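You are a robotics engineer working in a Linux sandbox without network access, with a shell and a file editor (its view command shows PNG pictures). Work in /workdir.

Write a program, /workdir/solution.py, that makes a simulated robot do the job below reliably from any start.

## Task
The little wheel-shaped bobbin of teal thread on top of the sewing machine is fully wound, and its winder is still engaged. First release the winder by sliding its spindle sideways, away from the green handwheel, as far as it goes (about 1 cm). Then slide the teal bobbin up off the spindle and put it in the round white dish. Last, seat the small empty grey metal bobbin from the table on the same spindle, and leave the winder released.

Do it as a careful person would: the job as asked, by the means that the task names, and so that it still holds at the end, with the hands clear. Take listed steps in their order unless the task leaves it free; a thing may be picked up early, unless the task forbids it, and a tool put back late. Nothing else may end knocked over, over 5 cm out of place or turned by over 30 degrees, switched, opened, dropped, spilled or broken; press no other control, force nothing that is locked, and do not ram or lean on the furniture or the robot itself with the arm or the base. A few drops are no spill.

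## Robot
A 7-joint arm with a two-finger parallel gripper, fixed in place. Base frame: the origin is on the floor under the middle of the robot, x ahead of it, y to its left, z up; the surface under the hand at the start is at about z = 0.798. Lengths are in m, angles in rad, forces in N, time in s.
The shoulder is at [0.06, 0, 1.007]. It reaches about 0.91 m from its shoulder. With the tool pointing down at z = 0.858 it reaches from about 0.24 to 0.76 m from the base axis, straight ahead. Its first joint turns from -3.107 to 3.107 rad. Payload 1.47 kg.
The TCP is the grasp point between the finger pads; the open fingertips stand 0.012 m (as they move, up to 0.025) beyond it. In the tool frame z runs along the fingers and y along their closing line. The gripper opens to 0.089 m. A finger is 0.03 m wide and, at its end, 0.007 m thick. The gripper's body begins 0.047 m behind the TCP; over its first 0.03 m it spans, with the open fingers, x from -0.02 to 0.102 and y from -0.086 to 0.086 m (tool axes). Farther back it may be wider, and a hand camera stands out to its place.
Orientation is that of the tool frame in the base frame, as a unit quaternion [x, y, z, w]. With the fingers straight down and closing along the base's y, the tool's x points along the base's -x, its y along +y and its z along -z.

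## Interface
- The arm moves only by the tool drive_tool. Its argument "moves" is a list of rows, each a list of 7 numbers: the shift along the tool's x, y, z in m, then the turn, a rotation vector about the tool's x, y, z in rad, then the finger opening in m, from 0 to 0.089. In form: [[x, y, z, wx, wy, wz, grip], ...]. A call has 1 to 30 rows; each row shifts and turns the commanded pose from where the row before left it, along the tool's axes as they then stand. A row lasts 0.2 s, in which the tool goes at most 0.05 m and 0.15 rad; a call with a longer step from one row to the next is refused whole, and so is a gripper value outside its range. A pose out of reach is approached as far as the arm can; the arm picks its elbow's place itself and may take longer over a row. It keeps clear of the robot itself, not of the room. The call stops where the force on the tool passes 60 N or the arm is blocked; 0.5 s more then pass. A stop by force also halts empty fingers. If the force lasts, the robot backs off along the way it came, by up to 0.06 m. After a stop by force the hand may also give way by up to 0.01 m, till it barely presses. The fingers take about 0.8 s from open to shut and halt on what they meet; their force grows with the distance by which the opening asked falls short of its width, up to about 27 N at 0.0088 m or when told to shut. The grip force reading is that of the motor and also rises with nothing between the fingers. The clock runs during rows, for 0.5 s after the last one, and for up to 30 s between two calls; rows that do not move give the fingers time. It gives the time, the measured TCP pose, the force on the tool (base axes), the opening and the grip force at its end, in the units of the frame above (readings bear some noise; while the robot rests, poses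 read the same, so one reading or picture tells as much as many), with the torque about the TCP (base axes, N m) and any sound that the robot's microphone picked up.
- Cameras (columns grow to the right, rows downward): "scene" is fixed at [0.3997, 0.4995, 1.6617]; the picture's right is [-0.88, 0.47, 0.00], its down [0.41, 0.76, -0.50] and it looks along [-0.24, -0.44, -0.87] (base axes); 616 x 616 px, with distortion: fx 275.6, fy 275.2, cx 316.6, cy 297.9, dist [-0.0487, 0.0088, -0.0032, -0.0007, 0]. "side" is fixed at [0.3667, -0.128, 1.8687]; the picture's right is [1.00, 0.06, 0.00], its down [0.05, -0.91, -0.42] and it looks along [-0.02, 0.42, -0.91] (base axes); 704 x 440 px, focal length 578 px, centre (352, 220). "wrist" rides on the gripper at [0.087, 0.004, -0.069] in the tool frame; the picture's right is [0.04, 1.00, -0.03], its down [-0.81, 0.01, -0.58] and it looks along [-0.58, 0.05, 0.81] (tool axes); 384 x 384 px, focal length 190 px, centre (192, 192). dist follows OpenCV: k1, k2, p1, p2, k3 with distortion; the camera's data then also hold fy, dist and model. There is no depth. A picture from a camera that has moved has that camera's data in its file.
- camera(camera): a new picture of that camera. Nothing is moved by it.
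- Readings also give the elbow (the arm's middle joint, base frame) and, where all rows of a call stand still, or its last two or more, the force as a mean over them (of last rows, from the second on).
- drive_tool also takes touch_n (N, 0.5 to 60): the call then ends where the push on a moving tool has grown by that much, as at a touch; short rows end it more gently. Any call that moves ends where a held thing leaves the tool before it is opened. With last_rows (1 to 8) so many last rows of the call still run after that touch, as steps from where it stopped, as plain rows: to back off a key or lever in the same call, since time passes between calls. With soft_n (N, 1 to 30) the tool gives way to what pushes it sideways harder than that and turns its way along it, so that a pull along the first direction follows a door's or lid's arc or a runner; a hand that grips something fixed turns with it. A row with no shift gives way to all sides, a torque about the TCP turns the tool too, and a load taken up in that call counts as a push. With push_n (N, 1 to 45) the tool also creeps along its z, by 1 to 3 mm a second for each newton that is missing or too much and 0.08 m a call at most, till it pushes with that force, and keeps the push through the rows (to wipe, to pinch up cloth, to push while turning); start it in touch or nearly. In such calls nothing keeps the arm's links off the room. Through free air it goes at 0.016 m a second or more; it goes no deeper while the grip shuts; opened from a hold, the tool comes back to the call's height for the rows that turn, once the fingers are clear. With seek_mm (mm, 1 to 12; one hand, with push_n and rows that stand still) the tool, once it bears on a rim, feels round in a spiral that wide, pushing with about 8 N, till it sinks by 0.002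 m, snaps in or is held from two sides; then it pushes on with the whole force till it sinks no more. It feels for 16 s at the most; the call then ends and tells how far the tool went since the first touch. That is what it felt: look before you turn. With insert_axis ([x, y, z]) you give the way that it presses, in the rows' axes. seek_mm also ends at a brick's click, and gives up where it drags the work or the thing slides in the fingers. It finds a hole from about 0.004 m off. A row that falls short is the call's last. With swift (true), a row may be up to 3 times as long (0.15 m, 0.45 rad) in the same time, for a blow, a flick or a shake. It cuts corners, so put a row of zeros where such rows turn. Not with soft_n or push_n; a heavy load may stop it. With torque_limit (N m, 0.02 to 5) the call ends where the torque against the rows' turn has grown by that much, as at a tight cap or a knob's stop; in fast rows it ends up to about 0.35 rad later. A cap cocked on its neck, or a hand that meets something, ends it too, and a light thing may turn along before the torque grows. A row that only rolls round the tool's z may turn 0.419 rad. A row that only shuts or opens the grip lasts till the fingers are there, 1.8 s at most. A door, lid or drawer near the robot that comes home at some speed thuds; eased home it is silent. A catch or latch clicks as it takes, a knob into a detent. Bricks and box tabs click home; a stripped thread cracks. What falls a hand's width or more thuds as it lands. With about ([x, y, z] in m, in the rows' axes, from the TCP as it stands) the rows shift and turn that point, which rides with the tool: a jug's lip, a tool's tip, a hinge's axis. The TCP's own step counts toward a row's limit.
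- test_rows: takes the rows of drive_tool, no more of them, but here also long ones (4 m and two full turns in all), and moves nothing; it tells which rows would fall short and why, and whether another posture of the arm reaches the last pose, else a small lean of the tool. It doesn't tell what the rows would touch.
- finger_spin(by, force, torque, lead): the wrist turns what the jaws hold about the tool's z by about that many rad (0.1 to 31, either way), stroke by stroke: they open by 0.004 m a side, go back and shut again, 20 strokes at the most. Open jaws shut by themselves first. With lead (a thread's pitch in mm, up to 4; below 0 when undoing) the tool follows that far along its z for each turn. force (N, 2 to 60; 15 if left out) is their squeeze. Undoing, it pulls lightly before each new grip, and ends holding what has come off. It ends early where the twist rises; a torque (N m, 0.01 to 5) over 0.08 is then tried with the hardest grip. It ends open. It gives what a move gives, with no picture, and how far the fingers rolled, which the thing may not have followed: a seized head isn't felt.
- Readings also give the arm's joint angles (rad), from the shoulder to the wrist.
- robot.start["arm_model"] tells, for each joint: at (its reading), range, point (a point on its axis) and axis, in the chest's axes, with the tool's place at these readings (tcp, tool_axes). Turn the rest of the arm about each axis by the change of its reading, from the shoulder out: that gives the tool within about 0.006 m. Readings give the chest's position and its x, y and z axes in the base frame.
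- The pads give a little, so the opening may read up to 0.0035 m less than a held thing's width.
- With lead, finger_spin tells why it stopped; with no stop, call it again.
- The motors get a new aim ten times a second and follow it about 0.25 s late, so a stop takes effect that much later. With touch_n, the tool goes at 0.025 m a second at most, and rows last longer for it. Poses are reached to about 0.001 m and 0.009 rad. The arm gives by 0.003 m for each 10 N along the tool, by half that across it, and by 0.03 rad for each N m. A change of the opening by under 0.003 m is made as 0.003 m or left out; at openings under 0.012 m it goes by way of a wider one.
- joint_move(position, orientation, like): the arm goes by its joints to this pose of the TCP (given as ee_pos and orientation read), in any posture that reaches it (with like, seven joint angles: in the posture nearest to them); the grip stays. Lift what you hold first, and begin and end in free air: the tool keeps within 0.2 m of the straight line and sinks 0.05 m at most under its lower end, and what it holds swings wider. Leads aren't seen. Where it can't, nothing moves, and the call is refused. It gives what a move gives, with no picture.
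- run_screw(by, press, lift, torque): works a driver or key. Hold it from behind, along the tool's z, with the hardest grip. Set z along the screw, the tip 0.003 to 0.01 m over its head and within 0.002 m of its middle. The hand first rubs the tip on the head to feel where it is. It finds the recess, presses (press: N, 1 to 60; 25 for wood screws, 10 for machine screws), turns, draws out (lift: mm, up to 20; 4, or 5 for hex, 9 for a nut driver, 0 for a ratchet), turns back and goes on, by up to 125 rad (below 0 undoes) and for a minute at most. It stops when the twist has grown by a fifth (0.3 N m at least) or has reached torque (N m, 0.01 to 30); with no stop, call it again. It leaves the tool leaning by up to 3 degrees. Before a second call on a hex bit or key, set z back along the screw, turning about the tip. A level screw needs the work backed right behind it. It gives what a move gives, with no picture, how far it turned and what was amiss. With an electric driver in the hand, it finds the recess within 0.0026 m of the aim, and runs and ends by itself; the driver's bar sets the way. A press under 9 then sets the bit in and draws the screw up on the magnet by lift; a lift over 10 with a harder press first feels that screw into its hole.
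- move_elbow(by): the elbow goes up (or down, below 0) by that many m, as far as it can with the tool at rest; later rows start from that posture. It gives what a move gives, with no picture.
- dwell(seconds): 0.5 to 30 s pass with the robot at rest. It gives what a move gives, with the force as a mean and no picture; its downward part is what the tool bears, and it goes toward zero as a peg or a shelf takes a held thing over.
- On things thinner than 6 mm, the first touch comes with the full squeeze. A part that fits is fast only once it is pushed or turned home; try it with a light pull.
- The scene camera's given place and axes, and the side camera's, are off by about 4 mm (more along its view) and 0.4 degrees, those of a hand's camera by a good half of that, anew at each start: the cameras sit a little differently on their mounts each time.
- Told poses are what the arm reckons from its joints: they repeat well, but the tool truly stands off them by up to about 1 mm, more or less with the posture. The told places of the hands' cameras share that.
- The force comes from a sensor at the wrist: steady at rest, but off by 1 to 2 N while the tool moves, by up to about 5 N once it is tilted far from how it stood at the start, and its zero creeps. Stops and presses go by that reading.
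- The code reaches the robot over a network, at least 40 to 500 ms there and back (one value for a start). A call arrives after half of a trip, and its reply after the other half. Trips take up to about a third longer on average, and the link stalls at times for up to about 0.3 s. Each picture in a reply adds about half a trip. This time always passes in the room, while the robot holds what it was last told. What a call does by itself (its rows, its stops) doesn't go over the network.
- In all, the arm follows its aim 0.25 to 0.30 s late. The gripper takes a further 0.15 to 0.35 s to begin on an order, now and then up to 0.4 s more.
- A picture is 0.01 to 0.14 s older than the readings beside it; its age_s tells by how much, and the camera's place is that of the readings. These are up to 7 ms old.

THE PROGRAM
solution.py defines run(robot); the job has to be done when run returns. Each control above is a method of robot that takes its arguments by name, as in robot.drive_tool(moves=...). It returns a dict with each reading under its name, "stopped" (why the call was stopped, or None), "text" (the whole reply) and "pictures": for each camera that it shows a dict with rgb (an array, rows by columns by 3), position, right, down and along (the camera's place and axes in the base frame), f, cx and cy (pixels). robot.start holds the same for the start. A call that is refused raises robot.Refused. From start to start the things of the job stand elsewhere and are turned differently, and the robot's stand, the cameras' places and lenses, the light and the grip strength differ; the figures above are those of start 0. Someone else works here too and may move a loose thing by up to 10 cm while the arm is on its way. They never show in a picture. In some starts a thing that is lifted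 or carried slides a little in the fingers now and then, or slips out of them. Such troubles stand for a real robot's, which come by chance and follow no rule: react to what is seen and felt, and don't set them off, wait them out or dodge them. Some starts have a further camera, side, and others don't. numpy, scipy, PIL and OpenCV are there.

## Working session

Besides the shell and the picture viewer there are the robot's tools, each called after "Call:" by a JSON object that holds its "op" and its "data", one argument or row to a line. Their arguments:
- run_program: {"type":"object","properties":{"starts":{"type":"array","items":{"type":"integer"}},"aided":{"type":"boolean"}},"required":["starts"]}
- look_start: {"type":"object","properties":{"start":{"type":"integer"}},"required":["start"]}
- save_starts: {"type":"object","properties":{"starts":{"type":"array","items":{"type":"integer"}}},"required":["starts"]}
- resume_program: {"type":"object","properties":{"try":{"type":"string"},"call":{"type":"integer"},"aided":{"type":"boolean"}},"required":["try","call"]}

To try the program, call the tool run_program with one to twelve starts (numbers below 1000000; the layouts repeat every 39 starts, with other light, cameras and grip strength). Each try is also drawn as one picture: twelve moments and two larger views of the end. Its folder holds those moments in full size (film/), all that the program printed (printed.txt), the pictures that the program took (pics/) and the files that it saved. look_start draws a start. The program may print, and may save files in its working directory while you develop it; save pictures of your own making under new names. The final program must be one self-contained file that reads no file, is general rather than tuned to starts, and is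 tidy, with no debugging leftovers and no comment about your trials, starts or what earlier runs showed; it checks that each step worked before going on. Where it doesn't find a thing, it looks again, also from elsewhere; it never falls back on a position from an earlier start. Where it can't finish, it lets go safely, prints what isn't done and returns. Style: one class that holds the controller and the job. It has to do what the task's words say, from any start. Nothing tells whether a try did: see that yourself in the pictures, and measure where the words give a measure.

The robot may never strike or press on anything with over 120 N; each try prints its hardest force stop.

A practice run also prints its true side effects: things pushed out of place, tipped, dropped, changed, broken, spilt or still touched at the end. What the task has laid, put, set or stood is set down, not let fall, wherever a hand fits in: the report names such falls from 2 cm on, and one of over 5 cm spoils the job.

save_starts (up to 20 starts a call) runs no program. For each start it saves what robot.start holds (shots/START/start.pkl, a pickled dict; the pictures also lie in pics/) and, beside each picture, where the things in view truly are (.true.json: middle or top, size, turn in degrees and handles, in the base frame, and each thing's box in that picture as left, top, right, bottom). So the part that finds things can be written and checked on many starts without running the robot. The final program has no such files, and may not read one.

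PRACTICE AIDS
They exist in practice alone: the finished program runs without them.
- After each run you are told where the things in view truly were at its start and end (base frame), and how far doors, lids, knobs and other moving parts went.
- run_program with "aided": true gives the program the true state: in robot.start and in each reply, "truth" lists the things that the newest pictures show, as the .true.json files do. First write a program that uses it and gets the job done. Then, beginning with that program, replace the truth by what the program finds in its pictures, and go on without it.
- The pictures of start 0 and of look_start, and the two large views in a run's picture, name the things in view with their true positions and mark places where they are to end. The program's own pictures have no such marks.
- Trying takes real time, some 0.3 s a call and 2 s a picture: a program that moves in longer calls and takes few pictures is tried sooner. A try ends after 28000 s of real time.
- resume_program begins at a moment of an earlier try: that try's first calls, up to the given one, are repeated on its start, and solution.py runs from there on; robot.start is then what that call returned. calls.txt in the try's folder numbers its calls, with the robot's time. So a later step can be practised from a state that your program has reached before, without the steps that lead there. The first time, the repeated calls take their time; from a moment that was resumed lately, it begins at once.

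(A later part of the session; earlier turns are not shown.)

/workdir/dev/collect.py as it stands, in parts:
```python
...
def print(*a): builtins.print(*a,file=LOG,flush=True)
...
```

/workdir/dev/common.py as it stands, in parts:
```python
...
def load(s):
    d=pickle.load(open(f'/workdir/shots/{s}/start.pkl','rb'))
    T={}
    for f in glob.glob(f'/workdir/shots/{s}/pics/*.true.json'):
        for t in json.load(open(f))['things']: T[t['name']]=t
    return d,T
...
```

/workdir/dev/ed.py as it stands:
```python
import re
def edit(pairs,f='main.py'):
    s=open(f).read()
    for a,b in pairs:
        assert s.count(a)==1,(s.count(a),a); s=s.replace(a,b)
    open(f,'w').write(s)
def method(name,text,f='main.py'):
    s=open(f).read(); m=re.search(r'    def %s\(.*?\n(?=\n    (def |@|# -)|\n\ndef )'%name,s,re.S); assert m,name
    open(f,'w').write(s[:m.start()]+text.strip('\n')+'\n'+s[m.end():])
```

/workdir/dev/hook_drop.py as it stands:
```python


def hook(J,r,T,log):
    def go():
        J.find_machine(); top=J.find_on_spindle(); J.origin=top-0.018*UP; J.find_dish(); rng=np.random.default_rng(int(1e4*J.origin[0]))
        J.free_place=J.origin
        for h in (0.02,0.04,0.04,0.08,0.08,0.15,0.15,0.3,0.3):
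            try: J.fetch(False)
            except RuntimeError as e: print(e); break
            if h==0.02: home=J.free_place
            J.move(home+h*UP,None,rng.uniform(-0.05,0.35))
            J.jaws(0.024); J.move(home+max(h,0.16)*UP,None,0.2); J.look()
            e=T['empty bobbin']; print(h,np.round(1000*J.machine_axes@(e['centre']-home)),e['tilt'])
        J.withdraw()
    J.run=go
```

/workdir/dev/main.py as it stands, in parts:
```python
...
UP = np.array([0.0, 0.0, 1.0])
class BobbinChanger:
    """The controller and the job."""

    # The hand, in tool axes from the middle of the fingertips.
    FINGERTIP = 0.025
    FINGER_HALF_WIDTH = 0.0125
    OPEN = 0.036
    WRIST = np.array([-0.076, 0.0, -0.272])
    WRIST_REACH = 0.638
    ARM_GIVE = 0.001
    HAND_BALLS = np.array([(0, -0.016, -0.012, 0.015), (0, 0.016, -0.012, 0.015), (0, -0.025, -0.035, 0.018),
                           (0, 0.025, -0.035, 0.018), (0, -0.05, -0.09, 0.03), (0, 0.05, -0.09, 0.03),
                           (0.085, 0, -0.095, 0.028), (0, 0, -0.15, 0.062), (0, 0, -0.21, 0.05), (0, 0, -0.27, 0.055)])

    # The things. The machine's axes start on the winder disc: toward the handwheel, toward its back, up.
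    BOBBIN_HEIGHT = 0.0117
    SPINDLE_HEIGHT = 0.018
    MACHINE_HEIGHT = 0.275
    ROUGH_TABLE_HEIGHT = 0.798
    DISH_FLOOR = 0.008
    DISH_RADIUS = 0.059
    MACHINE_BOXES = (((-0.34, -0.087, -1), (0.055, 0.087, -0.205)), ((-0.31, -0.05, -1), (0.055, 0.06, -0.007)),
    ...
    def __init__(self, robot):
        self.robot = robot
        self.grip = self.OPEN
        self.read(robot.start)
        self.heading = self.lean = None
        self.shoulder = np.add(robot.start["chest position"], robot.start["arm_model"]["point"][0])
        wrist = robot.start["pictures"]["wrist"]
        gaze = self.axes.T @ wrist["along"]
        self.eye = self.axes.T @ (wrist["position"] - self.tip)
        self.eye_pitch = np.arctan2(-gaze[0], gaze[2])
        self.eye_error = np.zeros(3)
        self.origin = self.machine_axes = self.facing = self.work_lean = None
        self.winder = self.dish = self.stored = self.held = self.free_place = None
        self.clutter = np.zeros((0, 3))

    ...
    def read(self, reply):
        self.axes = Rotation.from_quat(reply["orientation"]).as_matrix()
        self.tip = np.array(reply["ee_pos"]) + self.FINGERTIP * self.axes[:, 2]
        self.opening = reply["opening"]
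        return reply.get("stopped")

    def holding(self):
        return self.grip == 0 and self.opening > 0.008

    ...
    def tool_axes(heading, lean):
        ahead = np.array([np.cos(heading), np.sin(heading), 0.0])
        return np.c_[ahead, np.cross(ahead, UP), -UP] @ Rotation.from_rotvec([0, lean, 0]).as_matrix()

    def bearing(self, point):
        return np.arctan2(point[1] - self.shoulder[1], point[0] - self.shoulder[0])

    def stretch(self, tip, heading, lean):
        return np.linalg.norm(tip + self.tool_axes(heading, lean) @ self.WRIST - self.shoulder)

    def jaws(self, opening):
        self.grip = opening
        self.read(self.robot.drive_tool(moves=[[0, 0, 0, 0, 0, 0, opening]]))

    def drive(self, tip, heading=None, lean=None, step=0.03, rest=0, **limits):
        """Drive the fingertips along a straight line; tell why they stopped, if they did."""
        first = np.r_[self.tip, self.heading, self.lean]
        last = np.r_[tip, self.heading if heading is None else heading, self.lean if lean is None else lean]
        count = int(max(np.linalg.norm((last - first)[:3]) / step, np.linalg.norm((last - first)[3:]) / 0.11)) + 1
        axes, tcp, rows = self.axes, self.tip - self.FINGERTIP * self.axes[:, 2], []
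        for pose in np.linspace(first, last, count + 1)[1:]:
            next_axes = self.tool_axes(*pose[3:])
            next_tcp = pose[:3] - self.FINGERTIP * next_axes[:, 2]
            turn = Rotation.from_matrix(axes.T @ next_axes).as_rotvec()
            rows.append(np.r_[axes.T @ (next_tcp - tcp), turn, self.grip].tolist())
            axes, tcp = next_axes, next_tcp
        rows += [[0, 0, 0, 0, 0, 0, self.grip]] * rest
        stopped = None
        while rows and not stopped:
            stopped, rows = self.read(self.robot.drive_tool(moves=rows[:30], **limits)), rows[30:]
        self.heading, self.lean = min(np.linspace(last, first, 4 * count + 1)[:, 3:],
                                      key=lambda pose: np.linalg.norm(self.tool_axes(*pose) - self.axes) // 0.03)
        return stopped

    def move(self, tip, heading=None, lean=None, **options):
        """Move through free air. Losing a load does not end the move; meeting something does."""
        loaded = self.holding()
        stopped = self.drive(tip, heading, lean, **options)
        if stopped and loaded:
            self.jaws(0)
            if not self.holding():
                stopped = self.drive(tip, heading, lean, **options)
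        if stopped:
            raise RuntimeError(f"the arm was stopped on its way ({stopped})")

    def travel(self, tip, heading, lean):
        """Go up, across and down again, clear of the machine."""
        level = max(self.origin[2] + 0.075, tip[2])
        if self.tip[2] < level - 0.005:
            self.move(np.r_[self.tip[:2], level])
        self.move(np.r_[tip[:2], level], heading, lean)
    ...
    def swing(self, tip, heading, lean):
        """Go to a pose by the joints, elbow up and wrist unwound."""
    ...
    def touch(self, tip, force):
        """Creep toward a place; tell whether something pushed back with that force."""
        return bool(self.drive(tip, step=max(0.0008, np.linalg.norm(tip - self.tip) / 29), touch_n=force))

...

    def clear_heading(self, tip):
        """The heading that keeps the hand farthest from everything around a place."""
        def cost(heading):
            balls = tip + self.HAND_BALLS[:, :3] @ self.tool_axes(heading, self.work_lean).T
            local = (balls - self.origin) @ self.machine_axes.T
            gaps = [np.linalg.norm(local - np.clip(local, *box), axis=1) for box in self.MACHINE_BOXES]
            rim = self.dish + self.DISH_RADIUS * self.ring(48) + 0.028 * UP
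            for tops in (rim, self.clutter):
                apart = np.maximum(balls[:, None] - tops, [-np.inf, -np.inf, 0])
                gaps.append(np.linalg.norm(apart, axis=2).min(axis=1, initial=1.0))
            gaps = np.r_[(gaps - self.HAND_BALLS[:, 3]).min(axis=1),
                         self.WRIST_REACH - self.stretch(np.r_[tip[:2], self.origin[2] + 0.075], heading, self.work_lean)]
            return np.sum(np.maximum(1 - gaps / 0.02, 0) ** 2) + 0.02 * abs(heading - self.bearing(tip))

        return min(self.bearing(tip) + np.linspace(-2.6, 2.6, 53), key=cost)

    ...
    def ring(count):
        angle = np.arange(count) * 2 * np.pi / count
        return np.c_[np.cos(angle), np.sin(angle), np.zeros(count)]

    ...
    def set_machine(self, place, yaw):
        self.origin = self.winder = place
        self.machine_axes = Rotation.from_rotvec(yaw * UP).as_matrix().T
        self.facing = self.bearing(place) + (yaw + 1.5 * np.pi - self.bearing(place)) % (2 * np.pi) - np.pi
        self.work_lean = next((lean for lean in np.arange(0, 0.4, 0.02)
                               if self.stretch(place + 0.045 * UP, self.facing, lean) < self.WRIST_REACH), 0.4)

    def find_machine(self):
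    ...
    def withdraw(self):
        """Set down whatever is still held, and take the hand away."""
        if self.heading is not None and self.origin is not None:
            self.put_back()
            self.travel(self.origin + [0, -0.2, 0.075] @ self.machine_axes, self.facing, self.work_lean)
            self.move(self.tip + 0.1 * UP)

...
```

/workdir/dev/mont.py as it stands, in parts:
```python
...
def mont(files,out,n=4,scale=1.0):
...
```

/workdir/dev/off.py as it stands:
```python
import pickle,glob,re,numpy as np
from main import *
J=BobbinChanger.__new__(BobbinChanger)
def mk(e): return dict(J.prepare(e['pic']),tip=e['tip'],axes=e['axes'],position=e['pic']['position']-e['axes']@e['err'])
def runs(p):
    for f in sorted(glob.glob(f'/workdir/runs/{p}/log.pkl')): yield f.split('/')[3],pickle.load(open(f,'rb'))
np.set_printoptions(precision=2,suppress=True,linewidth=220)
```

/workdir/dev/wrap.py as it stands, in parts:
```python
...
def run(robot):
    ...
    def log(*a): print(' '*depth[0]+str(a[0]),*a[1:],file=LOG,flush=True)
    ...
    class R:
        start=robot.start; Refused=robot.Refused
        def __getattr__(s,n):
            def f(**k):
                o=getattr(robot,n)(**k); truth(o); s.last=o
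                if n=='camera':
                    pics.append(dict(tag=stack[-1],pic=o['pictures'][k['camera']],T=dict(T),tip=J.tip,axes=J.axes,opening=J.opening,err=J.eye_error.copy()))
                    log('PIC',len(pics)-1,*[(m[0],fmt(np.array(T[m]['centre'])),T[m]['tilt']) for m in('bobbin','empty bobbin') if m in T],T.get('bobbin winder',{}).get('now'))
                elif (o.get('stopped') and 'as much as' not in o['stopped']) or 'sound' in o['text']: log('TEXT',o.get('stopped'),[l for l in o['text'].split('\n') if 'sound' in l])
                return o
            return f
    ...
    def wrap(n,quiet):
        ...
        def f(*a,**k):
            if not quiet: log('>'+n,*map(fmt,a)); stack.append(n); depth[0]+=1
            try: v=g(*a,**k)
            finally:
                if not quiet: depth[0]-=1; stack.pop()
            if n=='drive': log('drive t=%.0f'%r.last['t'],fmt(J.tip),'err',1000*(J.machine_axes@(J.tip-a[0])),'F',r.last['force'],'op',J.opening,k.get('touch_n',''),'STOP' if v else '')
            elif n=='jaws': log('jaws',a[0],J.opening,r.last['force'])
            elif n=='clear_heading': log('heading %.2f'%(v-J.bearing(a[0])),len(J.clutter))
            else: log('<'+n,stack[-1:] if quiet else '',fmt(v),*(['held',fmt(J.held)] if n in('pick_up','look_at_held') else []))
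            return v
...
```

```bash
cd /workdir/runs/016_start41; head -n 48 log.txt | cut -c1-170; head -n 24 calls.txt | tr '\n' ';'
```

```text
>find_machine
 jaws 0.036 0.0357 [0.1, 0.2, 0.0]
 <search ['find_machine'] [ 535.1  374.9 -788.9] SCORE 1.79
 >set_machine [ 535.1  374.9 1073. ] -0.7889
 <set_machine  None
 >swing m[-86.4 -85.1 198.4] 0.7819 0.555
 <swing  None
 PIC 0 ('b', 'm[ 0.  0. 13.]', 7) ('e', 'm[  42.4 -198.5 -269. ]', 0) 0.012
 <search ['find_machine'] [ 531.8  371.6 -833.3] SCORE 1.94
 >set_machine m[0.1 2.4 3. ] -0.8333
 <set_machine  None
<find_machine  None
>find_on_spindle
 jaws 0.036 0.0357 [0.3, 0.2, -0.2]
 drive t=10 m[ -0.8 -47.8  92.2] err [ 0.4 -0.1  1.2] F [0.0, 0.1, 0.0] op 0.0357  
 PIC 1 ('b', 'm[ 0.  0. 13.]', 7) ('e', 'm[  42.4 -198.5 -269. ]', 0) 0.012
 <search ['find_on_spindle'] m[-2.1 -0.3  5.9] SCORE 0.56
 drive t=13 m[ -3.6 -44.9  34.5] err [-0.3  0.4 -1.3] F [0.0, 0.1, 0.0] op 0.0357  
 PIC 2 ('b', 'm[ 0.  0. 13.]', 7) ('e', 'm[  42.4 -198.5 -269. ]', 0) 0.012
 <search ['find_on_spindle'] m[-2.2  1.7 15.7] SCORE 0.52
 drive t=14 m[-1.5  1.8 37.2] err [ 0.7  0.1 -0.5] F [0.0, 0.0, -0.2] op 0.0357  
 PIC 3 ('b', 'm[ 0.  0. 13.]', 7) ('e', 'm[  42.4 -198.5 -269. ]', 0) 0.012
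 >calibrate .
  <search ['calibrate'] [-0.3 -1.4  3.1] SCORE 4.69
 <calibrate  None
 <search ['find_on_spindle'] m[-0.8  2.1 19.4] SCORE 0.47
 <has_thread ['find_on_spindle'] True
<find_on_spindle  m[-0.8  2.1 19.4]
>find_dish
 >survey -0.05 -0.22 0.16
  drive t=17 m[-1.9  0.5 75.7] err [-0.4 -1.4 -0.7] F [0.1, -0.1, 0.1] op 0.0357  
  drive t=18 m[ -1.  -17.3  77.4] err [-11.7 221.1   0.9] F [0.1, -0.2, 0.0] op 0.0357  
  drive t=19 m[ -0.9 -17.5  77.8] err [-11.7 220.9  29.5] F [0.0, -0.1, -0.2] op 0.0357  
  PIC 4 ('b', 'm[ 0.  0. 13.]', 7) ('e', 'm[  42.4 -198.5 -269. ]', 0) 0.012
  drive t=20 m[ -1.7 -18.2  78.9] err [107.6 220.2  30.6] F [-0.2, 0.0, 0.0] op 0.0357  
  PIC 5 ('b', 'm[ 0.  0. 13.]', 7) ('e', 'm[  42.4 -198.5 -269. ]', 0) 0.012
 <survey  .
 >spot_dish . m[ -56.6 -216.5 -265.6] 0.22 0.003 0.36
  <search ['spot_dish'] m[ -50.4 -487.  -265.6   -3. ] SCORE 0.63
 <spot_dish  True
<find_dish  None
>fetch False
 >survey 0.08 -0.22 0.04
  drive t=22 m[ -0.7 -18.7  79.8] err [-141.4  219.7    3.3] F [0.4, -0.1, -0.1] op 0.0357  
  drive t=22 m[  0.6 -19.   79.6] err [-140.1  219.5  151.3] F [0.0, 0.1, 0.2] op 0.0357  
  PIC 6 ('b', 'm[ 0.  0. 13.]', 7) ('e', 'm[  42.4 -198.5 -269. ]', 0) 0.012
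  drive t=24 m[  0.5 -19.1  79.8] err [-20.2 219.4 151.5] F [0.1, 0.3, -0.1] op 0.0357  
  PIC 7 ('b', 'm[ 0.  0. 13.]', 7) ('e', 'm[  42.4 -198.5 -269. ]', 0) 0.012
1 1.5 s drive_tool;2 6.3 s joint_move;3 6.5 s camera;4 7.5 s drive_tool;5 10.1 s drive_tool;6 10.2 s camera;7 12.8 s drive_tool;8 12.9 s camera;9 14.3 s drive_tool;10 14.5 s camera;11 16.7 s drive_tool;12 17.8 s drive_tool;13 18.6 s drive_tool;14 18.8 s camera;15 19.7 s drive_tool;16 19.9 s camera;17 21.6 s drive_tool;18 22.4 s drive_tool;19 22.6 s camera;20 23.5 s drive_tool;21 23.7 s camera;22 25.3 s drive_tool;23 26.2 s drive_tool;24 26.4 s camera;
```

```bash
cd /workdir && cat > solution.py <<'EOF'
import numpy as np
from scipy.spatial.transform import Rotation
def run(robot):
    print(robot.start['text'])
    print(robot.start.get('arm_model'))
    rows=[[-0.025,0,0,0,0.03,0,0.036]]*6
    print(robot.test_rows(moves=rows)['text'])
    o=robot.drive_tool(moves=rows); print(o['text'], o['stopped'], [k for k in o])
    rows=[[-0.025,0,0,0,0.0,0,0.036]]*3
    o=robot.drive_tool(moves=rows); print(o['text'], o['stopped'])
EOF
```

```text
(no output)
```

Call:
{"op": "resume_program", "data": {
  "try": "016_start41",
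  "call": 11
}}

```text
start 41: the program ran to its end; ended at 19 s after 3 calls; force stops 0; side effects: none; picture: runs/017_start41/film.png
truly, at the start (base frame, m): bobbin winder middle [0.53, 0.37, 1.07], slid to 0.012 (shut 0.0, open 0.012); bobbin middle [0.53, 0.37, 1.083], turned -46.0 degrees; sorting dish top [0.283, 0.3, 0.802], turned 32.0 degrees; empty bobbin middle [0.416, 0.202, 0.801], turned 178.0 degrees; bobbin winder spindle top [0.53, 0.37, 1.07], turned -46.0 degrees; stitch length dial middle [0.473, 0.329, 1.003], turned to -30.0 degrees (shut -90.0, open 90.0); spool of thread middle [0.485, 0.454, 1.097], turned -46.0 degrees; handwheel middle [0.578, 0.325, 1.01], turned to -0.0 degrees (shut 0.0, open 360.0); take-up lever middle [0.33, 0.523, 1.051], slid to 0.0001 (shut 0.0, open 0.05); reverse key middle [0.475, 0.333, 0.917], slid to -0.0 (shut 0.0, open 0.003); sew key middle [0.454, 0.354, 0.917], slid to -0.0 (shut 0.0, open 0.003); sewing machine power key middle [0.497, 0.309, 0.917], slid to -0.0 (shut 0.0, open 0.003); sewing machine middle [0.433, 0.473, 0.958], turned -46.0 degrees
truly, at the end (base frame, m): bobbin winder middle [0.53, 0.37, 1.07], slid to 0.012 (shut 0.0, open 0.012); bobbin middle [0.53, 0.37, 1.083], turned -46.0 degrees; sorting dish top [0.283, 0.3, 0.802], turned 32.0 degrees; empty bobbin middle [0.416, 0.202, 0.801], turned 178.0 degrees; bobbin winder spindle top [0.53, 0.37, 1.07], turned -46.0 degrees; spool of thread middle [0.485, 0.454, 1.097], turned -46.0 degrees; stitch length dial middle [0.473, 0.329, 1.003], turned to -30.0 degrees (shut -90.0, open 90.0); handwheel middle [0.578, 0.325, 1.01], turned to -0.0 degrees (shut 0.0, open 360.0); sew key middle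 [0.454, 0.354, 0.917], slid to -0.0 (shut 0.0, open 0.003); sewing machine middle [0.433, 0.473, 0.958], turned -46.0 degrees; take-up lever middle [0.33, 0.523, 1.051], slid to 0.0001 (shut 0.0, open 0.05); bobbin tray middle [0.659, 0.315, 0.803], turned 44.0 degrees; bobbin cover middle [0.316, 0.528, 0.867], slid to 0.0 (shut 0.0, open 0.038); sorting dish middle [0.283, 0.3, 0.813], turned 32.0 degrees; sewing machine cord middle [0.738, 0.481, 0.806]
truly, parts that move: bobbin winder slides from 0 (shut) to 12 (open) mm: 12 at the start, 12 to 12 on the way, 12 at the end; stitch length dial turns from -90 (shut) to 90 (open) degrees: -30 at the start, -30 to -30 on the way, -30 at the end; handwheel turns from 0 (shut) to 360 (open) degrees: -0 at the start, -0 to -0 on the way, -0 at the end; take-up lever slides from 0 (shut) to 50 (open) mm: 0.1 at the start, 0.1 to 0.1 on the way, 0.1 at the end; reverse key slides from 0 (shut) to 3 (open) mm: -0 at the start, -0 to -0 on the way, -0 at the end; sew key slides from 0 (shut) to 3 (open) mm: -0 at the start, -0 to -0 on the way, -0 at the end; sewing machine power key slides from 0 (shut) to 3 (open) mm: -0 at the start, -0 to -0 on the way, -0 at the end; presser foot slides from 0 (shut) to 13 (open) mm: -0 at the start, -0 to -0 on the way, -0 at the end
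a turn about the tool's z of: [0.0, 0.0]
chest position: [0.0001, -0.0001, 1.0069]
chest axes: [[1.0, 0.0, 0.0], [0.0, 1.0, 0.0], [0.0, 0.0, 1.0]]
{'at': [0.84526, -0.17628, -0.13736, 1.37445, -0.02601, 1.94185, -2.44137], 'range': [[-3.05433, 3.05433], [-2.02458, 2.05949], [-3.05433, 3.05433], [-0.05236, 3.15905], [-3.05433, 3.05433], [-1.65806, 3.10669], [-3.05433, 3.05433]], 'point': [[0.06, 0.0, 0.0], [0.06, 0.0, 0.0], [0.0259, -0.0385, 0.2885], [0.0652, -0.0049, 0.2976], [0.2891, 0.1812, 0.494], [0.2891, 0.1812, 0.494], [0.3472, 0.2302, 0.397]], 'axis': [[0.0, 0.0, 1.0], [-0.7482, 0.6635, 0.0], [-0.1164, -0.1312, 0.9845], [-0.6517, 0.7581, 0.024], [0.7124, 0.6009, 0.3625], [-0.6447, 0.7645, -0.0002], [0.0001, -0.0001, -1.0]], 'slides': [False, False, False, False, False, False, False], 'tcp': [0.3472, 0.2302, 0.2472], 'tool_axes': [[-1.0, -0.0004, -0.0001], [-0.0004, 1.0, -0.0001], [0.0001, -0.0001, -1.0]]}
would fall short: row 1, 2, 3, 4, 5, 6 (row 1: joint 4 at its end (1 is at the shoulder); short by 0.007 m and 0.017 rad; another posture of the arm reaches the last pose)
t: 17.9
ee_pos: [0.5163, 0.3591, 1.1718]
orientation: [0.934, 0.356, 0.036, -0.016]
force: [0.0, 0.0, 0.2]
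torque: [0.0, 0.0, -0.01]
opening: 0.0357
finger_force: 0.0
joint angles: [0.656, 0.946, -0.061, -0.058, 0.075, 2.175, -0.061]
elbow: [0.274, 0.1611, 1.1358]
out of reach, approached as far as the arm can: row 1 (row 1: joint 4 at its end (1 is at the shoulder); short by 0.007 m and 0.017 rad)
joints allow a turn about the tool's z of: [2.967, -2.967]
chest position: [0.0001, -0.0001, 1.0069]
chest axes: [[1.0, 0.0, 0.0], [0.0, 1.0, 0.0], [0.0, 0.0, 1.0]] None ['stopped', 'text', 't', 'ee_pos', 'orientation', 'force', 'torque', 'opening', 'finger_force', 'joint angles', 'elbow', 'out of reach, approached as far as the arm can', "joints allow a turn about the tool's z of", 'chest position', 'chest axes', 'pictures']
t: 18.7
ee_pos: [0.515, 0.3582, 1.1721]
orientation: [0.934, 0.356, 0.035, -0.015]
force: [0.2, 0.1, -0.1]
torque: [-0.01, 0.03, 0.0]
opening: 0.0357
finger_force: 0.1
joint angles: [0.656, 0.946, -0.061, -0.061, 0.075, 2.18, -0.061]
elbow: [0.274, 0.1611, 1.1358]
out of reach, approached as far as the arm can: row 1 (row 1: joint 4 at its end (1 is at the shoulder); short by 0.024 m and 0.0 rad)
joints allow a turn about the tool's z of: [2.967, -2.967]
chest position: [0.0001, -0.0001, 1.0069]
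chest axes: [[1.0, 0.0, 0.0], [0.0, 1.0, 0.0], [0.0, 0.0, 1.0]] None
```

```bash
cd /workdir/dev && cp main.py main_v1.py && cat > e1.py <<'EOF'
from ed import *
edit([
('''    WRIST = np.array([-0.076, 0.0, -0.272])
    WRIST_REACH = 0.638
''','''    WRIST_BACK = 0.272
    WRIST_OFFSET = 0.076
    WRIST_REACH = 0.64
'''),
('''    HAND_BALLS = np.array([(0, -0.016, -0.012, 0.015), (0, 0.016, -0.012, 0.015), (0, -0.025, -0.035, 0.018),
                           (0, 0.025, -0.035, 0.018), (0, -0.05, -0.09, 0.03), (0, 0.05, -0.09, 0.03),
                           (0.085, 0, -0.095, 0.028), (0, 0, -0.15, 0.062), (0, 0, -0.21, 0.05), (0, 0, -0.27, 0.055)])
''','''    HAND_BALLS = np.array([(x, side * y, z, radius) for side in (1, -1) for x, y, z, radius in (
        (0, 0.016, -0.012, 0.015), (0, 0.022, -0.035, 0.017), (0, 0.038, -0.06, 0.018), (0, 0.046, -0.085, 0.024),
        (0, 0.028, -0.13, 0.04), (0.085, 0.005, -0.095, 0.028), (0.055, 0, -0.135, 0.02), (0, 0, -0.18, 0.045),
        (0, 0, -0.23, 0.045), (0, 0, -0.28, 0.055))])
'''),
('''        self.read(robot.start)
        self.heading = self.lean = None
        self.shoulder = np.add(robot.start["chest position"], robot.start["arm_model"]["point"][0])
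''','''        self.shoulder = np.add(robot.start["chest position"], robot.start["arm_model"]["point"][0])
        self.read(robot.start)
        self.heading, self.lean = self.attitude()
'''),
('''        self.work_lean = next((lean for lean in np.arange(0, 0.4, 0.02)
                               if self.stretch(place + 0.045 * UP, self.facing, lean) < self.WRIST_REACH), 0.4)
''','''        self.work_lean = self.lean_in_reach(place + 0.05 * UP, self.facing, 0.0)
'''),
("        if self.heading is not None and self.origin is not None:\n","        if self.free_place is not None:\n"),
])
method('stretch','''
    def attitude(self):
        """The measured heading and lean."""
        ahead = self.bearing(self.tip)
        heading = ahead + (np.arctan2(self.axes[0, 1], -self.axes[1, 1]) - ahead + np.pi) % (2 * np.pi) - np.pi
        return heading, np.arctan2(self.axes[2, 0], -self.axes[2, 2])

    def in_reach(self, tip, heading, lean):
        """Whether a pose leaves the elbow bent; from full stretch it may fold the wrong way."""
        along = self.tool_axes(heading, lean)[:, 2]
        span = tip - self.WRIST_BACK * along - self.shoulder
        return np.hypot(span @ along, np.linalg.norm(np.cross(span, along)) - self.WRIST_OFFSET) < self.WRIST_REACH

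    def lean_in_reach(self, tip, heading, lean):
        """The nearest lean with which a place is in reach."""
        trials = (lean + way * change for change in np.arange(0, 0.6, 0.005) for way in (1, -1))
        return next((trial for trial in trials if self.in_reach(tip, heading, trial)), lean)
''')
method('drive','''
    def drive(self, tip, heading=None, lean=None, step=0.03, rest=0, **limits):
        """Drive the fingertips along a straight line; tell why they stopped, if they did."""
        self.heading = self.heading if heading is None else heading
        self.lean = self.lean if lean is None else lean
        first = np.r_[self.tip, self.attitude()]
        last = np.r_[tip, self.heading, self.lean_in_reach(tip, self.heading, self.lean)]
        count = int(max(np.linalg.norm((last - first)[:3]) / step, np.linalg.norm((last - first)[3:]) / 0.11)) + 1
        axes, tcp, rows = self.axes, self.tip - self.FINGERTIP * self.axes[:, 2], []
        for pose in np.linspace(first, last, count + 1)[1:]:
            next_axes = self.tool_axes(*pose[3:])
            next_tcp = pose[:3] - self.FINGERTIP * next_axes[:, 2]
            turn = Rotation.from_matrix(axes.T @ next_axes).as_rotvec()
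            rows.append(np.r_[axes.T @ (next_tcp - tcp), turn, self.grip].tolist())
            axes, tcp = next_axes, next_tcp
        rows += [[0, 0, 0, 0, 0, 0, self.grip]] * rest
        stopped = None
        while rows and not stopped:
            stopped, rows = self.read(self.robot.drive_tool(moves=rows[:30], **limits)), rows[30:]
        if stopped and heading is not None:
            self.heading, self.lean = self.attitude()
        return stopped
''')
method('move','''
    def move(self, tip, heading=None, lean=None, **options):
        """Move through free air. Losing a load does not end the move; meeting something does."""
        loaded = self.holding()
        stopped = self.drive(tip, heading, lean, **options)
        if stopped and loaded:
            self.jaws(0)
            if not self.holding():
                stopped = self.drive(tip, heading, lean, **options)
        if not stopped and np.linalg.norm(tip - self.tip) > 0.015:
            goal = tip, self.heading, self.lean
            self.swing(self.tip, *self.attitude())
            stopped = self.drive(*goal, **options)
        if stopped or np.linalg.norm(tip - self.tip) > 0.015:
            raise RuntimeError(f"the arm was stopped on its way ({stopped or 'out of reach'})")
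''')
EOF
python3 e1.py && python3 - <<'EOF'
import sys; sys.path.insert(0,'/workdir/dev')
from ed import *
method('clear_heading','''
    def crowding(self, tip, heading, lean):
        """How near the hand comes to the things around in a pose: 0 with room to spare, 1 at a touch."""
        balls = tip + self.HAND_BALLS[:, :3] @ self.tool_axes(heading, lean).T
        local = (balls - self.origin) @ self.machine_axes.T
        gaps = [np.linalg.norm(local - np.clip(local, *box), axis=1) for box in self.MACHINE_BOXES]
        rim = np.zeros((0, 3)) if self.dish is None else self.dish + self.DISH_RADIUS * self.ring(48) + 0.028 * UP
        for tops in (rim, self.clutter):
            apart = np.maximum(balls[:, None] - tops, [-np.inf, -np.inf, 0])
            gaps.append(np.linalg.norm(apart, axis=2).min(axis=1, initial=1.0))
        return np.sum(np.maximum(1 - (gaps - self.HAND_BALLS[:, 3]).min(axis=1) / 0.02, 0) ** 2)

    def clear_heading(self, tip):
        """The heading that keeps the hand farthest from everything around a place."""
        def cost(heading):
            far = not self.in_reach(np.r_[tip[:2], self.origin[2] + 0.05], heading, self.work_lean)
            return self.crowding(tip, heading, self.work_lean) + 0.02 * abs(heading - self.bearing(tip)) + 0.3 * far

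        return min(self.bearing(tip) + np.linspace(-2.7, 2.7, 55), key=cost)
''')
edit([("tag=stack[-1]","tag=(stack or ['hook'])[-1]"),
("or 'sound' in o['text']: log('TEXT',o.get('stopped'),[l for l in o['text'].split('\\n') if 'sound' in l])","or 'sound' in o['text'] or 'out of reach' in o['text']: log('TEXT',o.get('stopped'),[l for l in o['text'].split('\\n') if 'sound' in l or 'out of reach' in l])"),
("'op',J.opening,k.get","'q4',r.last['joint angles'][3],'op',J.opening,k.get")],'wrap.py')
edit([("        J.free_place=J.origin\n","        J.free_place=J.origin; S=[]\n        for dh in (0,1.3):\n            J.move(J.tip,J.facing+dh,0.9*(dh>0)); J.move(J.tip,rest=2)\n            for c in robot_cams(r): S.append((r.camera0(camera=c)['pictures'][c],J.tip,J.axes))\n        pickle.dump(S,open('hand.pkl','wb')); J.move(J.tip,J.facing,0.2)\n"),
("def hook(","def robot_cams(r): return [c for c in r.start['pictures'] if c!='wrist']\ndef hook(")],'hook_drop.py')
edit([("start=robot.start; Refused=robot.Refused","start=robot.start; Refused=robot.Refused; camera0=staticmethod(robot.camera)")],'wrap.py')
EOF
cat main.py wrap.py hook_drop.py > ../solution.py && python3 -m py_compile ../solution.py
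```

```text
(no output)
```

Call:
{"op": "run_program", "data": {
  "starts": [41,43,0],
  "aided": true
}}

```text
start 41: the program ran to its end; ended at 313 s after 216 calls; force stops 0; side effects: bobbin empty tipped; picture: runs/018_start41/film.png
truly, at the start (base frame, m): bobbin winder middle [0.53, 0.37, 1.07], slid to 0.012 (shut 0.0, open 0.012); bobbin middle [0.53, 0.37, 1.083], turned -46.0 degrees; sorting dish top [0.283, 0.3, 0.802], turned 32.0 degrees; empty bobbin middle [0.416, 0.202, 0.801], turned 178.0 degrees; bobbin winder spindle top [0.53, 0.37, 1.07], turned -46.0 degrees; stitch length dial middle [0.473, 0.329, 1.003], turned to -30.0 degrees (shut -90.0, open 90.0); spool of thread middle [0.485, 0.454, 1.097], turned -46.0 degrees; handwheel middle [0.578, 0.325, 1.01], turned to -0.0 degrees (shut 0.0, open 360.0); take-up lever middle [0.33, 0.523, 1.051], slid to 0.0001 (shut 0.0, open 0.05); reverse key middle [0.475, 0.333, 0.917], slid to -0.0 (shut 0.0, open 0.003); sew key middle [0.454, 0.354, 0.917], slid to -0.0 (shut 0.0, open 0.003); sewing machine power key middle [0.497, 0.309, 0.917], slid to -0.0 (shut 0.0, open 0.003); sewing machine middle [0.433, 0.473, 0.958], turned -46.0 degrees
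truly, at the end (base frame, m): bobbin winder middle [0.53, 0.37, 1.07], slid to 0.012 (shut 0.0, open 0.012); bobbin middle [0.53, 0.37, 1.083], turned -46.0 degrees; sorting dish top [0.283, 0.3, 0.802], turned 32.0 degrees; empty bobbin middle [0.378, 0.245, 0.806], turned 90.0 degrees; bobbin winder spindle top [0.53, 0.37, 1.07], turned -46.0 degrees; stitch length dial middle [0.473, 0.329, 1.003], turned to -30.0 degrees (shut -90.0, open 90.0); spool of thread middle [0.485, 0.454, 1.097], turned -46.0 degrees; handwheel middle [0.578, 0.325, 1.01], turned to -0.0 degrees (shut 0.0, open 360.0); take-up lever middle [0.33, 0.523, 1.051], slid to 0.0001 (shut 0.0, open 0.05); sewing machine power key middle [0.497, 0.309, 0.917], slid to -0.0 (shut 0.0, open 0.003); sew key middle [0.454, 0.354, 0.917], slid to -0.0 (shut 0.0, open 0.003); sewing machine middle [0.433, 0.473, 0.958], turned -46.0 degrees
truly, parts that move: bobbin winder slides from 0 (shut) to 12 (open) mm: 12 at the start, 12 to 12 on the way, 12 at the end; stitch length dial turns from -90 (shut) to 90 (open) degrees: -30 at the start, -30 to -30 on the way, -30 at the end; handwheel turns from 0 (shut) to 360 (open) degrees: -0 at the start, -0 to -0 on the way, -0 at the end; take-up lever slides from 0 (shut) to 50 (open) mm: 0.1 at the start, 0.1 to 0.1 on the way, 0.1 at the end; reverse key slides from 0 (shut) to 3 (open) mm: -0 at the start, -0 to -0 on the way, -0 at the end; sew key slides from 0 (shut) to 3 (open) mm: -0 at the start, -0 to -0 on the way, -0 at the end; sewing machine power key slides from 0 (shut) to 3 (open) mm: -0 at the start, -0 to -0 on the way, -0 at the end; bobbin cover slides from 0 (shut) to 38 (open) mm: 0 at the start, 0 to 0 on the way, 0 at the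 end
0.02 [ 0. -0. 11.] 90
the empty bobbin was not found

start 43: the program ran to its end; ended at 356 s after 233 calls; force stops 0; side effects: bobbin empty tipped; bobbin empty was dropped, not set down; picture: runs/018_start43/film.png
truly, at the start (base frame, m): bobbin winder middle [0.494, 0.313, 1.069], slid to 0.012 (shut 0.0, open 0.012); bobbin middle [0.494, 0.313, 1.082], turned -52.0 degrees; sorting dish top [0.269, 0.237, 0.802], turned 166.0 degrees; empty bobbin middle [0.369, 0.161, 0.801], turned 10.0 degrees; bobbin winder spindle top [0.494, 0.313, 1.069], turned -52.0 degrees; stitch length dial middle [0.433, 0.278, 1.003], turned to -30.0 degrees (shut -90.0, open 90.0); handwheel middle [0.536, 0.264, 1.01], turned to -0.0 degrees (shut 0.0, open 360.0); sewing machine power key middle [0.454, 0.255, 0.917], slid to -0.0 (shut 0.0, open 0.003); spool of thread middle [0.457, 0.401, 1.096], turned -52.0 degrees
truly, at the end (base frame, m): bobbin winder middle [0.494, 0.313, 1.069], slid to 0.012 (shut 0.0, open 0.012); bobbin middle [0.494, 0.313, 1.082], turned -52.0 degrees; sorting dish top [0.269, 0.237, 0.802], turned 166.0 degrees; empty bobbin middle [0.38, 0.18, 0.805], turned -30.0 degrees; bobbin winder spindle top [0.494, 0.313, 1.069], turned -52.0 degrees; spool of thread middle [0.457, 0.401, 1.096], turned -52.0 degrees; stitch length dial middle [0.433, 0.278, 1.003], turned to -30.0 degrees (shut -90.0, open 90.0); handwheel middle [0.536, 0.264, 1.01], turned to -0.0 degrees (shut 0.0, open 360.0); reverse key middle [0.435, 0.281, 0.917], slid to -0.0 (shut 0.0, open 0.003); sewing machine power key middle [0.454, 0.255, 0.917], slid to -0.0 (shut 0.0, open 0.003); sew key middle [0.416, 0.304, 0.917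], slid to -0.0 (shut 0.0, open 0.003); sewing machine middle [0.406, 0.425, 0.958], turned -52.0 degrees
truly, parts that move: bobbin winder slides from 0 (shut) to 12 (open) mm: 12 at the start, 12 to 12 on the way, 12 at the end; stitch length dial turns from -90 (shut) to 90 (open) degrees: -30 at the start, -30 to -30 on the way, -30 at the end; handwheel turns from 0 (shut) to 360 (open) degrees: -0 at the start, -0 to -0 on the way, -0 at the end; sewing machine power key slides from 0 (shut) to 3 (open) mm: -0 at the start, -0 to -0 on the way, -0 at the end; sew key slides from 0 (shut) to 3 (open) mm: -0 at the start, -0 to -0 on the way, -0 at the end; reverse key slides from 0 (shut) to 3 (open) mm: -0 at the start, -0 to -0 on the way, -0 at the end; bobbin cover slides from 0 (shut) to 38 (open) mm: 0 at the start, 0 to 0 on the way, 0 at the end; presser foot slides from 0 (shut) to 13 (open) mm: -0 at the start, -0 to -0 on the way, -0 at the end
0.02 [20. 16.  6.] 0
0.04 [32. 26.  6.] 0
0.04 [36. 52.  6.] 0
0.08 [-8. 18. 10.] 90
the empty bobbin was not found

start 0: the program ran to its end; ended at 546 s after 307 calls; force stops 0; side effects: bobbin empty tipped; bobbin empty was dropped, not set down; picture: runs/018_start0/film.png
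truly, at the start (base frame, m): bobbin winder middle [0.513, 0.299, 1.073], slid to 0.012 (shut 0.0, open 0.012); bobbin middle [0.512, 0.299, 1.086], turned -49.0 degrees; sorting dish top [0.365, 0.125, 0.806], turned -144.0 degrees; empty bobbin middle [0.458, 0.077, 0.804], turned 87.0 degrees; bobbin winder spindle top [0.513, 0.299, 1.073], turned -49.0 degrees; spool of thread middle [0.472, 0.385, 1.099], turned -49.0 degrees; stitch length dial middle [0.453, 0.261, 1.006], turned to -30.0 degrees (shut -90.0, open 90.0); sew key middle [0.435, 0.287, 0.92], slid to -0.0 (shut 0.0, open 0.003); sewing machine middle [0.42, 0.407, 0.961], turned -49.0 degrees; reverse key middle [0.455, 0.264, 0.92], slid to -0.0 (shut 0.0, open 0.003); handwheel middle [0.557, 0.252, 1.013], turned to -0.0 degrees (shut 0.0, open 360.0); sewing machine power key middle [0.476, 0.24, 0.92], slid to -0.0 (shut 0.0, open 0.003); bobbin cover middle [0.306, 0.467, 0.87], slid to 0.0 (shut 0.0, open 0.038)
truly, at the end (base frame, m): bobbin winder middle [0.513, 0.299, 1.073], slid to 0.012 (shut 0.0, open 0.012); bobbin middle [0.512, 0.299, 1.086], turned -49.0 degrees; sorting dish top [0.365, 0.125, 0.806], turned -144.0 degrees; empty bobbin middle [0.617, 0.13, 0.809], turned 4.0 degrees; bobbin winder spindle top [0.513, 0.299, 1.073], turned -49.0 degrees; stitch length dial middle [0.453, 0.261, 1.006], turned to -30.0 degrees (shut -90.0, open 90.0); spool of thread middle [0.472, 0.385, 1.099], turned -49.0 degrees; handwheel middle [0.557, 0.252, 1.013], turned to -0.0 degrees (shut 0.0, open 360.0); reverse key middle [0.455, 0.264, 0.92], slid to -0.0 (shut 0.0, open 0.003); sewing machine power key middle [0.476, 0.24, 0.92], slid to -0.0 (shut 0.0, open 0.003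); sew key middle [0.435, 0.287, 0.92], slid to -0.0 (shut 0.0, open 0.003); sewing machine middle [0.42, 0.407, 0.961], turned -49.0 degrees
truly, parts that move: bobbin winder slides from 0 (shut) to 12 (open) mm: 12 at the start, 12 to 12 on the way, 12 at the end; stitch length dial turns from -90 (shut) to 90 (open) degrees: -30 at the start, -30 to -30 on the way, -30 at the end; sew key slides from 0 (shut) to 3 (open) mm: -0 at the start, -0 to -0 on the way, -0 at the end; reverse key slides from 0 (shut) to 3 (open) mm: -0 at the start, -0 to -0 on the way, -0 at the end; handwheel turns from 0 (shut) to 360 (open) degrees: -0 at the start, -0 to -0 on the way, -0 at the end; sewing machine power key slides from 0 (shut) to 3 (open) mm: -0 at the start, -0 to -0 on the way, -0 at the end; bobbin cover slides from 0 (shut) to 38 (open) mm: 0 at the start, 0 to 0 on the way, 0 at the end; presser foot slides from 0 (shut) to 13 (open) mm: -0 at the start, -0 to -0 on the way, -0 at the end
0.02 [ 1. 11.  6.] 0
0.04 [26.  7.  6.] 0
0.04 [12. 23.  6.] 0
0.08 [14. 28.  6.] 180
0.08 [29. 61.  6.] 180
0.15 [49. 97. 11.] 90
the empty bobbin was not found
```

```bash
cd /workdir/dev && cat common.py mont.py | head -60; cat > t11.py <<'EOF'
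from off import *
from mont import mont
def proj(p,X):
    o=X-p['position']; x,y,z=(o@np.array(p[a]) for a in('right','down','along')); x=x/z;y=y/z
    if p.get('dist') is not None:
        k1,k2,p1,p2,k3=p['dist']; rr=x*x+y*y; g=1+rr*(k1+rr*(k2+rr*k3)); x,y=x*g+2*p1*x*y+p2*(rr+2*x*x),y*g+2*p2*x*y+p1*(rr+2*y*y)
    return np.c_[p['cx']+p['f']*x,p['cy']+p.get('fy',p['f'])*y],z
ims=[]
for s in (0,43):
  for p,tip,axes in pickle.load(open(f'../runs/018_start{s}/hand.pkl','rb')):
    B=tip+J.HAND_BALLS[:,:3]@axes.T; uv,z=proj(p,B); S=3
    im=cv2.resize(p['rgb'][:,:,::-1].copy(),None,fx=S,fy=S,interpolation=cv2.INTER_CUBIC)
    for (u,v),zz,r in zip(uv,z,J.HAND_BALLS[:,3]): cv2.circle(im,(int(u*S),int(v*S)),int(S*p['f']*r/zz),(0,0,255),1)
    c=(uv.mean(0)*S); h=S*p['f']*0.2/z.mean()
    ims.append(cv2.resize(cv2.getRectSubPix(im,(int(2*h),int(2*h)),tuple(map(float,c))),(480,480),interpolation=cv2.INTER_AREA))
mont(ims,'a.png',3,1)
EOF
python3 t11.py
```

```text
import pickle, json, glob, os, numpy as np, cv2
def load(s):
    d=pickle.load(open(f'/workdir/shots/{s}/start.pkl','rb'))
    T={}
    for f in glob.glob(f'/workdir/shots/{s}/pics/*.true.json'):
        for t in json.load(open(f))['things']: T[t['name']]=t
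    return d,T
def starts():
    return sorted(int(x) for x in os.listdir('/workdir/shots'))
def loadpic(f):
    c=json.load(open(f.replace('.png','.json')))
    c={k:(np.array(v) if isinstance(v,list) else v) for k,v in c.items()}
    c['rgb']=cv2.imread(f)[:,:,::-1].copy(); return c
def proj(c,P):
    d=np.asarray(P,float)-c['position']; z=d@c['along']; x=d@c['right']/z; y=d@c['down']/z
    if c.get('dist') is not None:
        k1,k2,p1,p2,k3=c['dist']; r=x*x+y*y; g=1+r*(k1+r*(k2+r*k3))
        x,y=x*g+2*p1*x*y+p2*(r+2*x*x),y*g+p1*(r+2*y*y)+2*p2*x*y
    return np.stack([c['cx']+c['f']*x-.5,c['cy']+c.get('fy',c['f'])*y-.5],-1)
def mframe(T):
    w=T['bobbin winder']; c=np.array(w['centre']); a=np.array(w['axis']); a/=np.linalg.norm(a)
    return c,np.array([a,[-a[1],a[0],0],[0,0,1]])
def box(lo,hi):
    L=[]
    for ax in range(3):
        o=[i for i in range(3) if i!=ax]
        for u in (lo,hi):
            for v in (lo,hi):
                p=np.zeros((2,3)); p[:,ax]=lo[ax],hi[ax]; p[:,o[0]]=u[o[0]]; p[:,o[1]]=v[o[1]]; L.append(p)
    return L
def circ(c,r,ax=2):
    t=np.linspace(0,2*np.pi,60); o=[i for i in range(3) if i!=ax]; p=np.tile(np.array(c,float),(60,1)); p[:,o[0]]+=r*np.cos(t); p[:,o[1]]+=r*np.sin(t); return [p]
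def overlay(c,lines,ctr=None,h=None,size=500,gam=0.8):
    H,W=c['rgb'].shape[:2]
    u=np.array([W/2,H/2]) if ctr is None else proj(c,ctr); h=h or max(H,W)/2
    k=size/(2*h); M=np.array([[k,0,size/2-k*u[0]],[0,k,size/2-k*u[1]]])
    im=cv2.warpAffine((255*(c['rgb'][:,:,::-1]/255.)**gam).astype(np.uint8),M,(size,size),flags=cv2.INTER_CUBIC)
    for l in lines:
        q=proj(c,l)*k+M[:,2]; cv2.polylines(im,[np.int32(q*16)],False,(0,0,255),1,cv2.LINE_AA,4)
    return im
def logs():
    for f in sorted(glob.glob('/workdir/runs/00[67]_start*/log.pkl'),key=lambda f:int(f.split('start')[1].split('/')[0])):
        L=pickle.load(open(f,'rb')); D={}
        for e in L: D.setdefault(e['tag'],[]).append(e)
        yield int(f.split('start')[1].split('/')[0]),D
import sys,cv2,numpy as np,os
def mont(files,out,n=4,scale=1.0):
    ims=[]
    for f in files:
        im=cv2.imread(f) if isinstance(f,str) else f
        if scale!=1: im=cv2.resize(im,None,fx=scale,fy=scale,interpolation=cv2.INTER_CUBIC if scale>1 else cv2.INTER_AREA)
        if ims and im.shape!=ims[0].shape: im=cv2.resize(im,ims[0].shape[1::-1])
        if isinstance(f,str): cv2.putText(im,os.path.basename(f)[:3],(5,20),0,0.6,(0,255,255),2)
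        ims.append(im)
    while len(ims)%n: ims.append(np.zeros_like(ims[0]))
    cv2.imwrite(out,np.vstack([np.hstack(ims[i:i+n]) for i in range(0,len(ims),n)]))
if __name__=='__main__':
    mont(sys.argv[4:],sys.argv[1],int(sys.argv[2]),float(sys.argv[3]))
```

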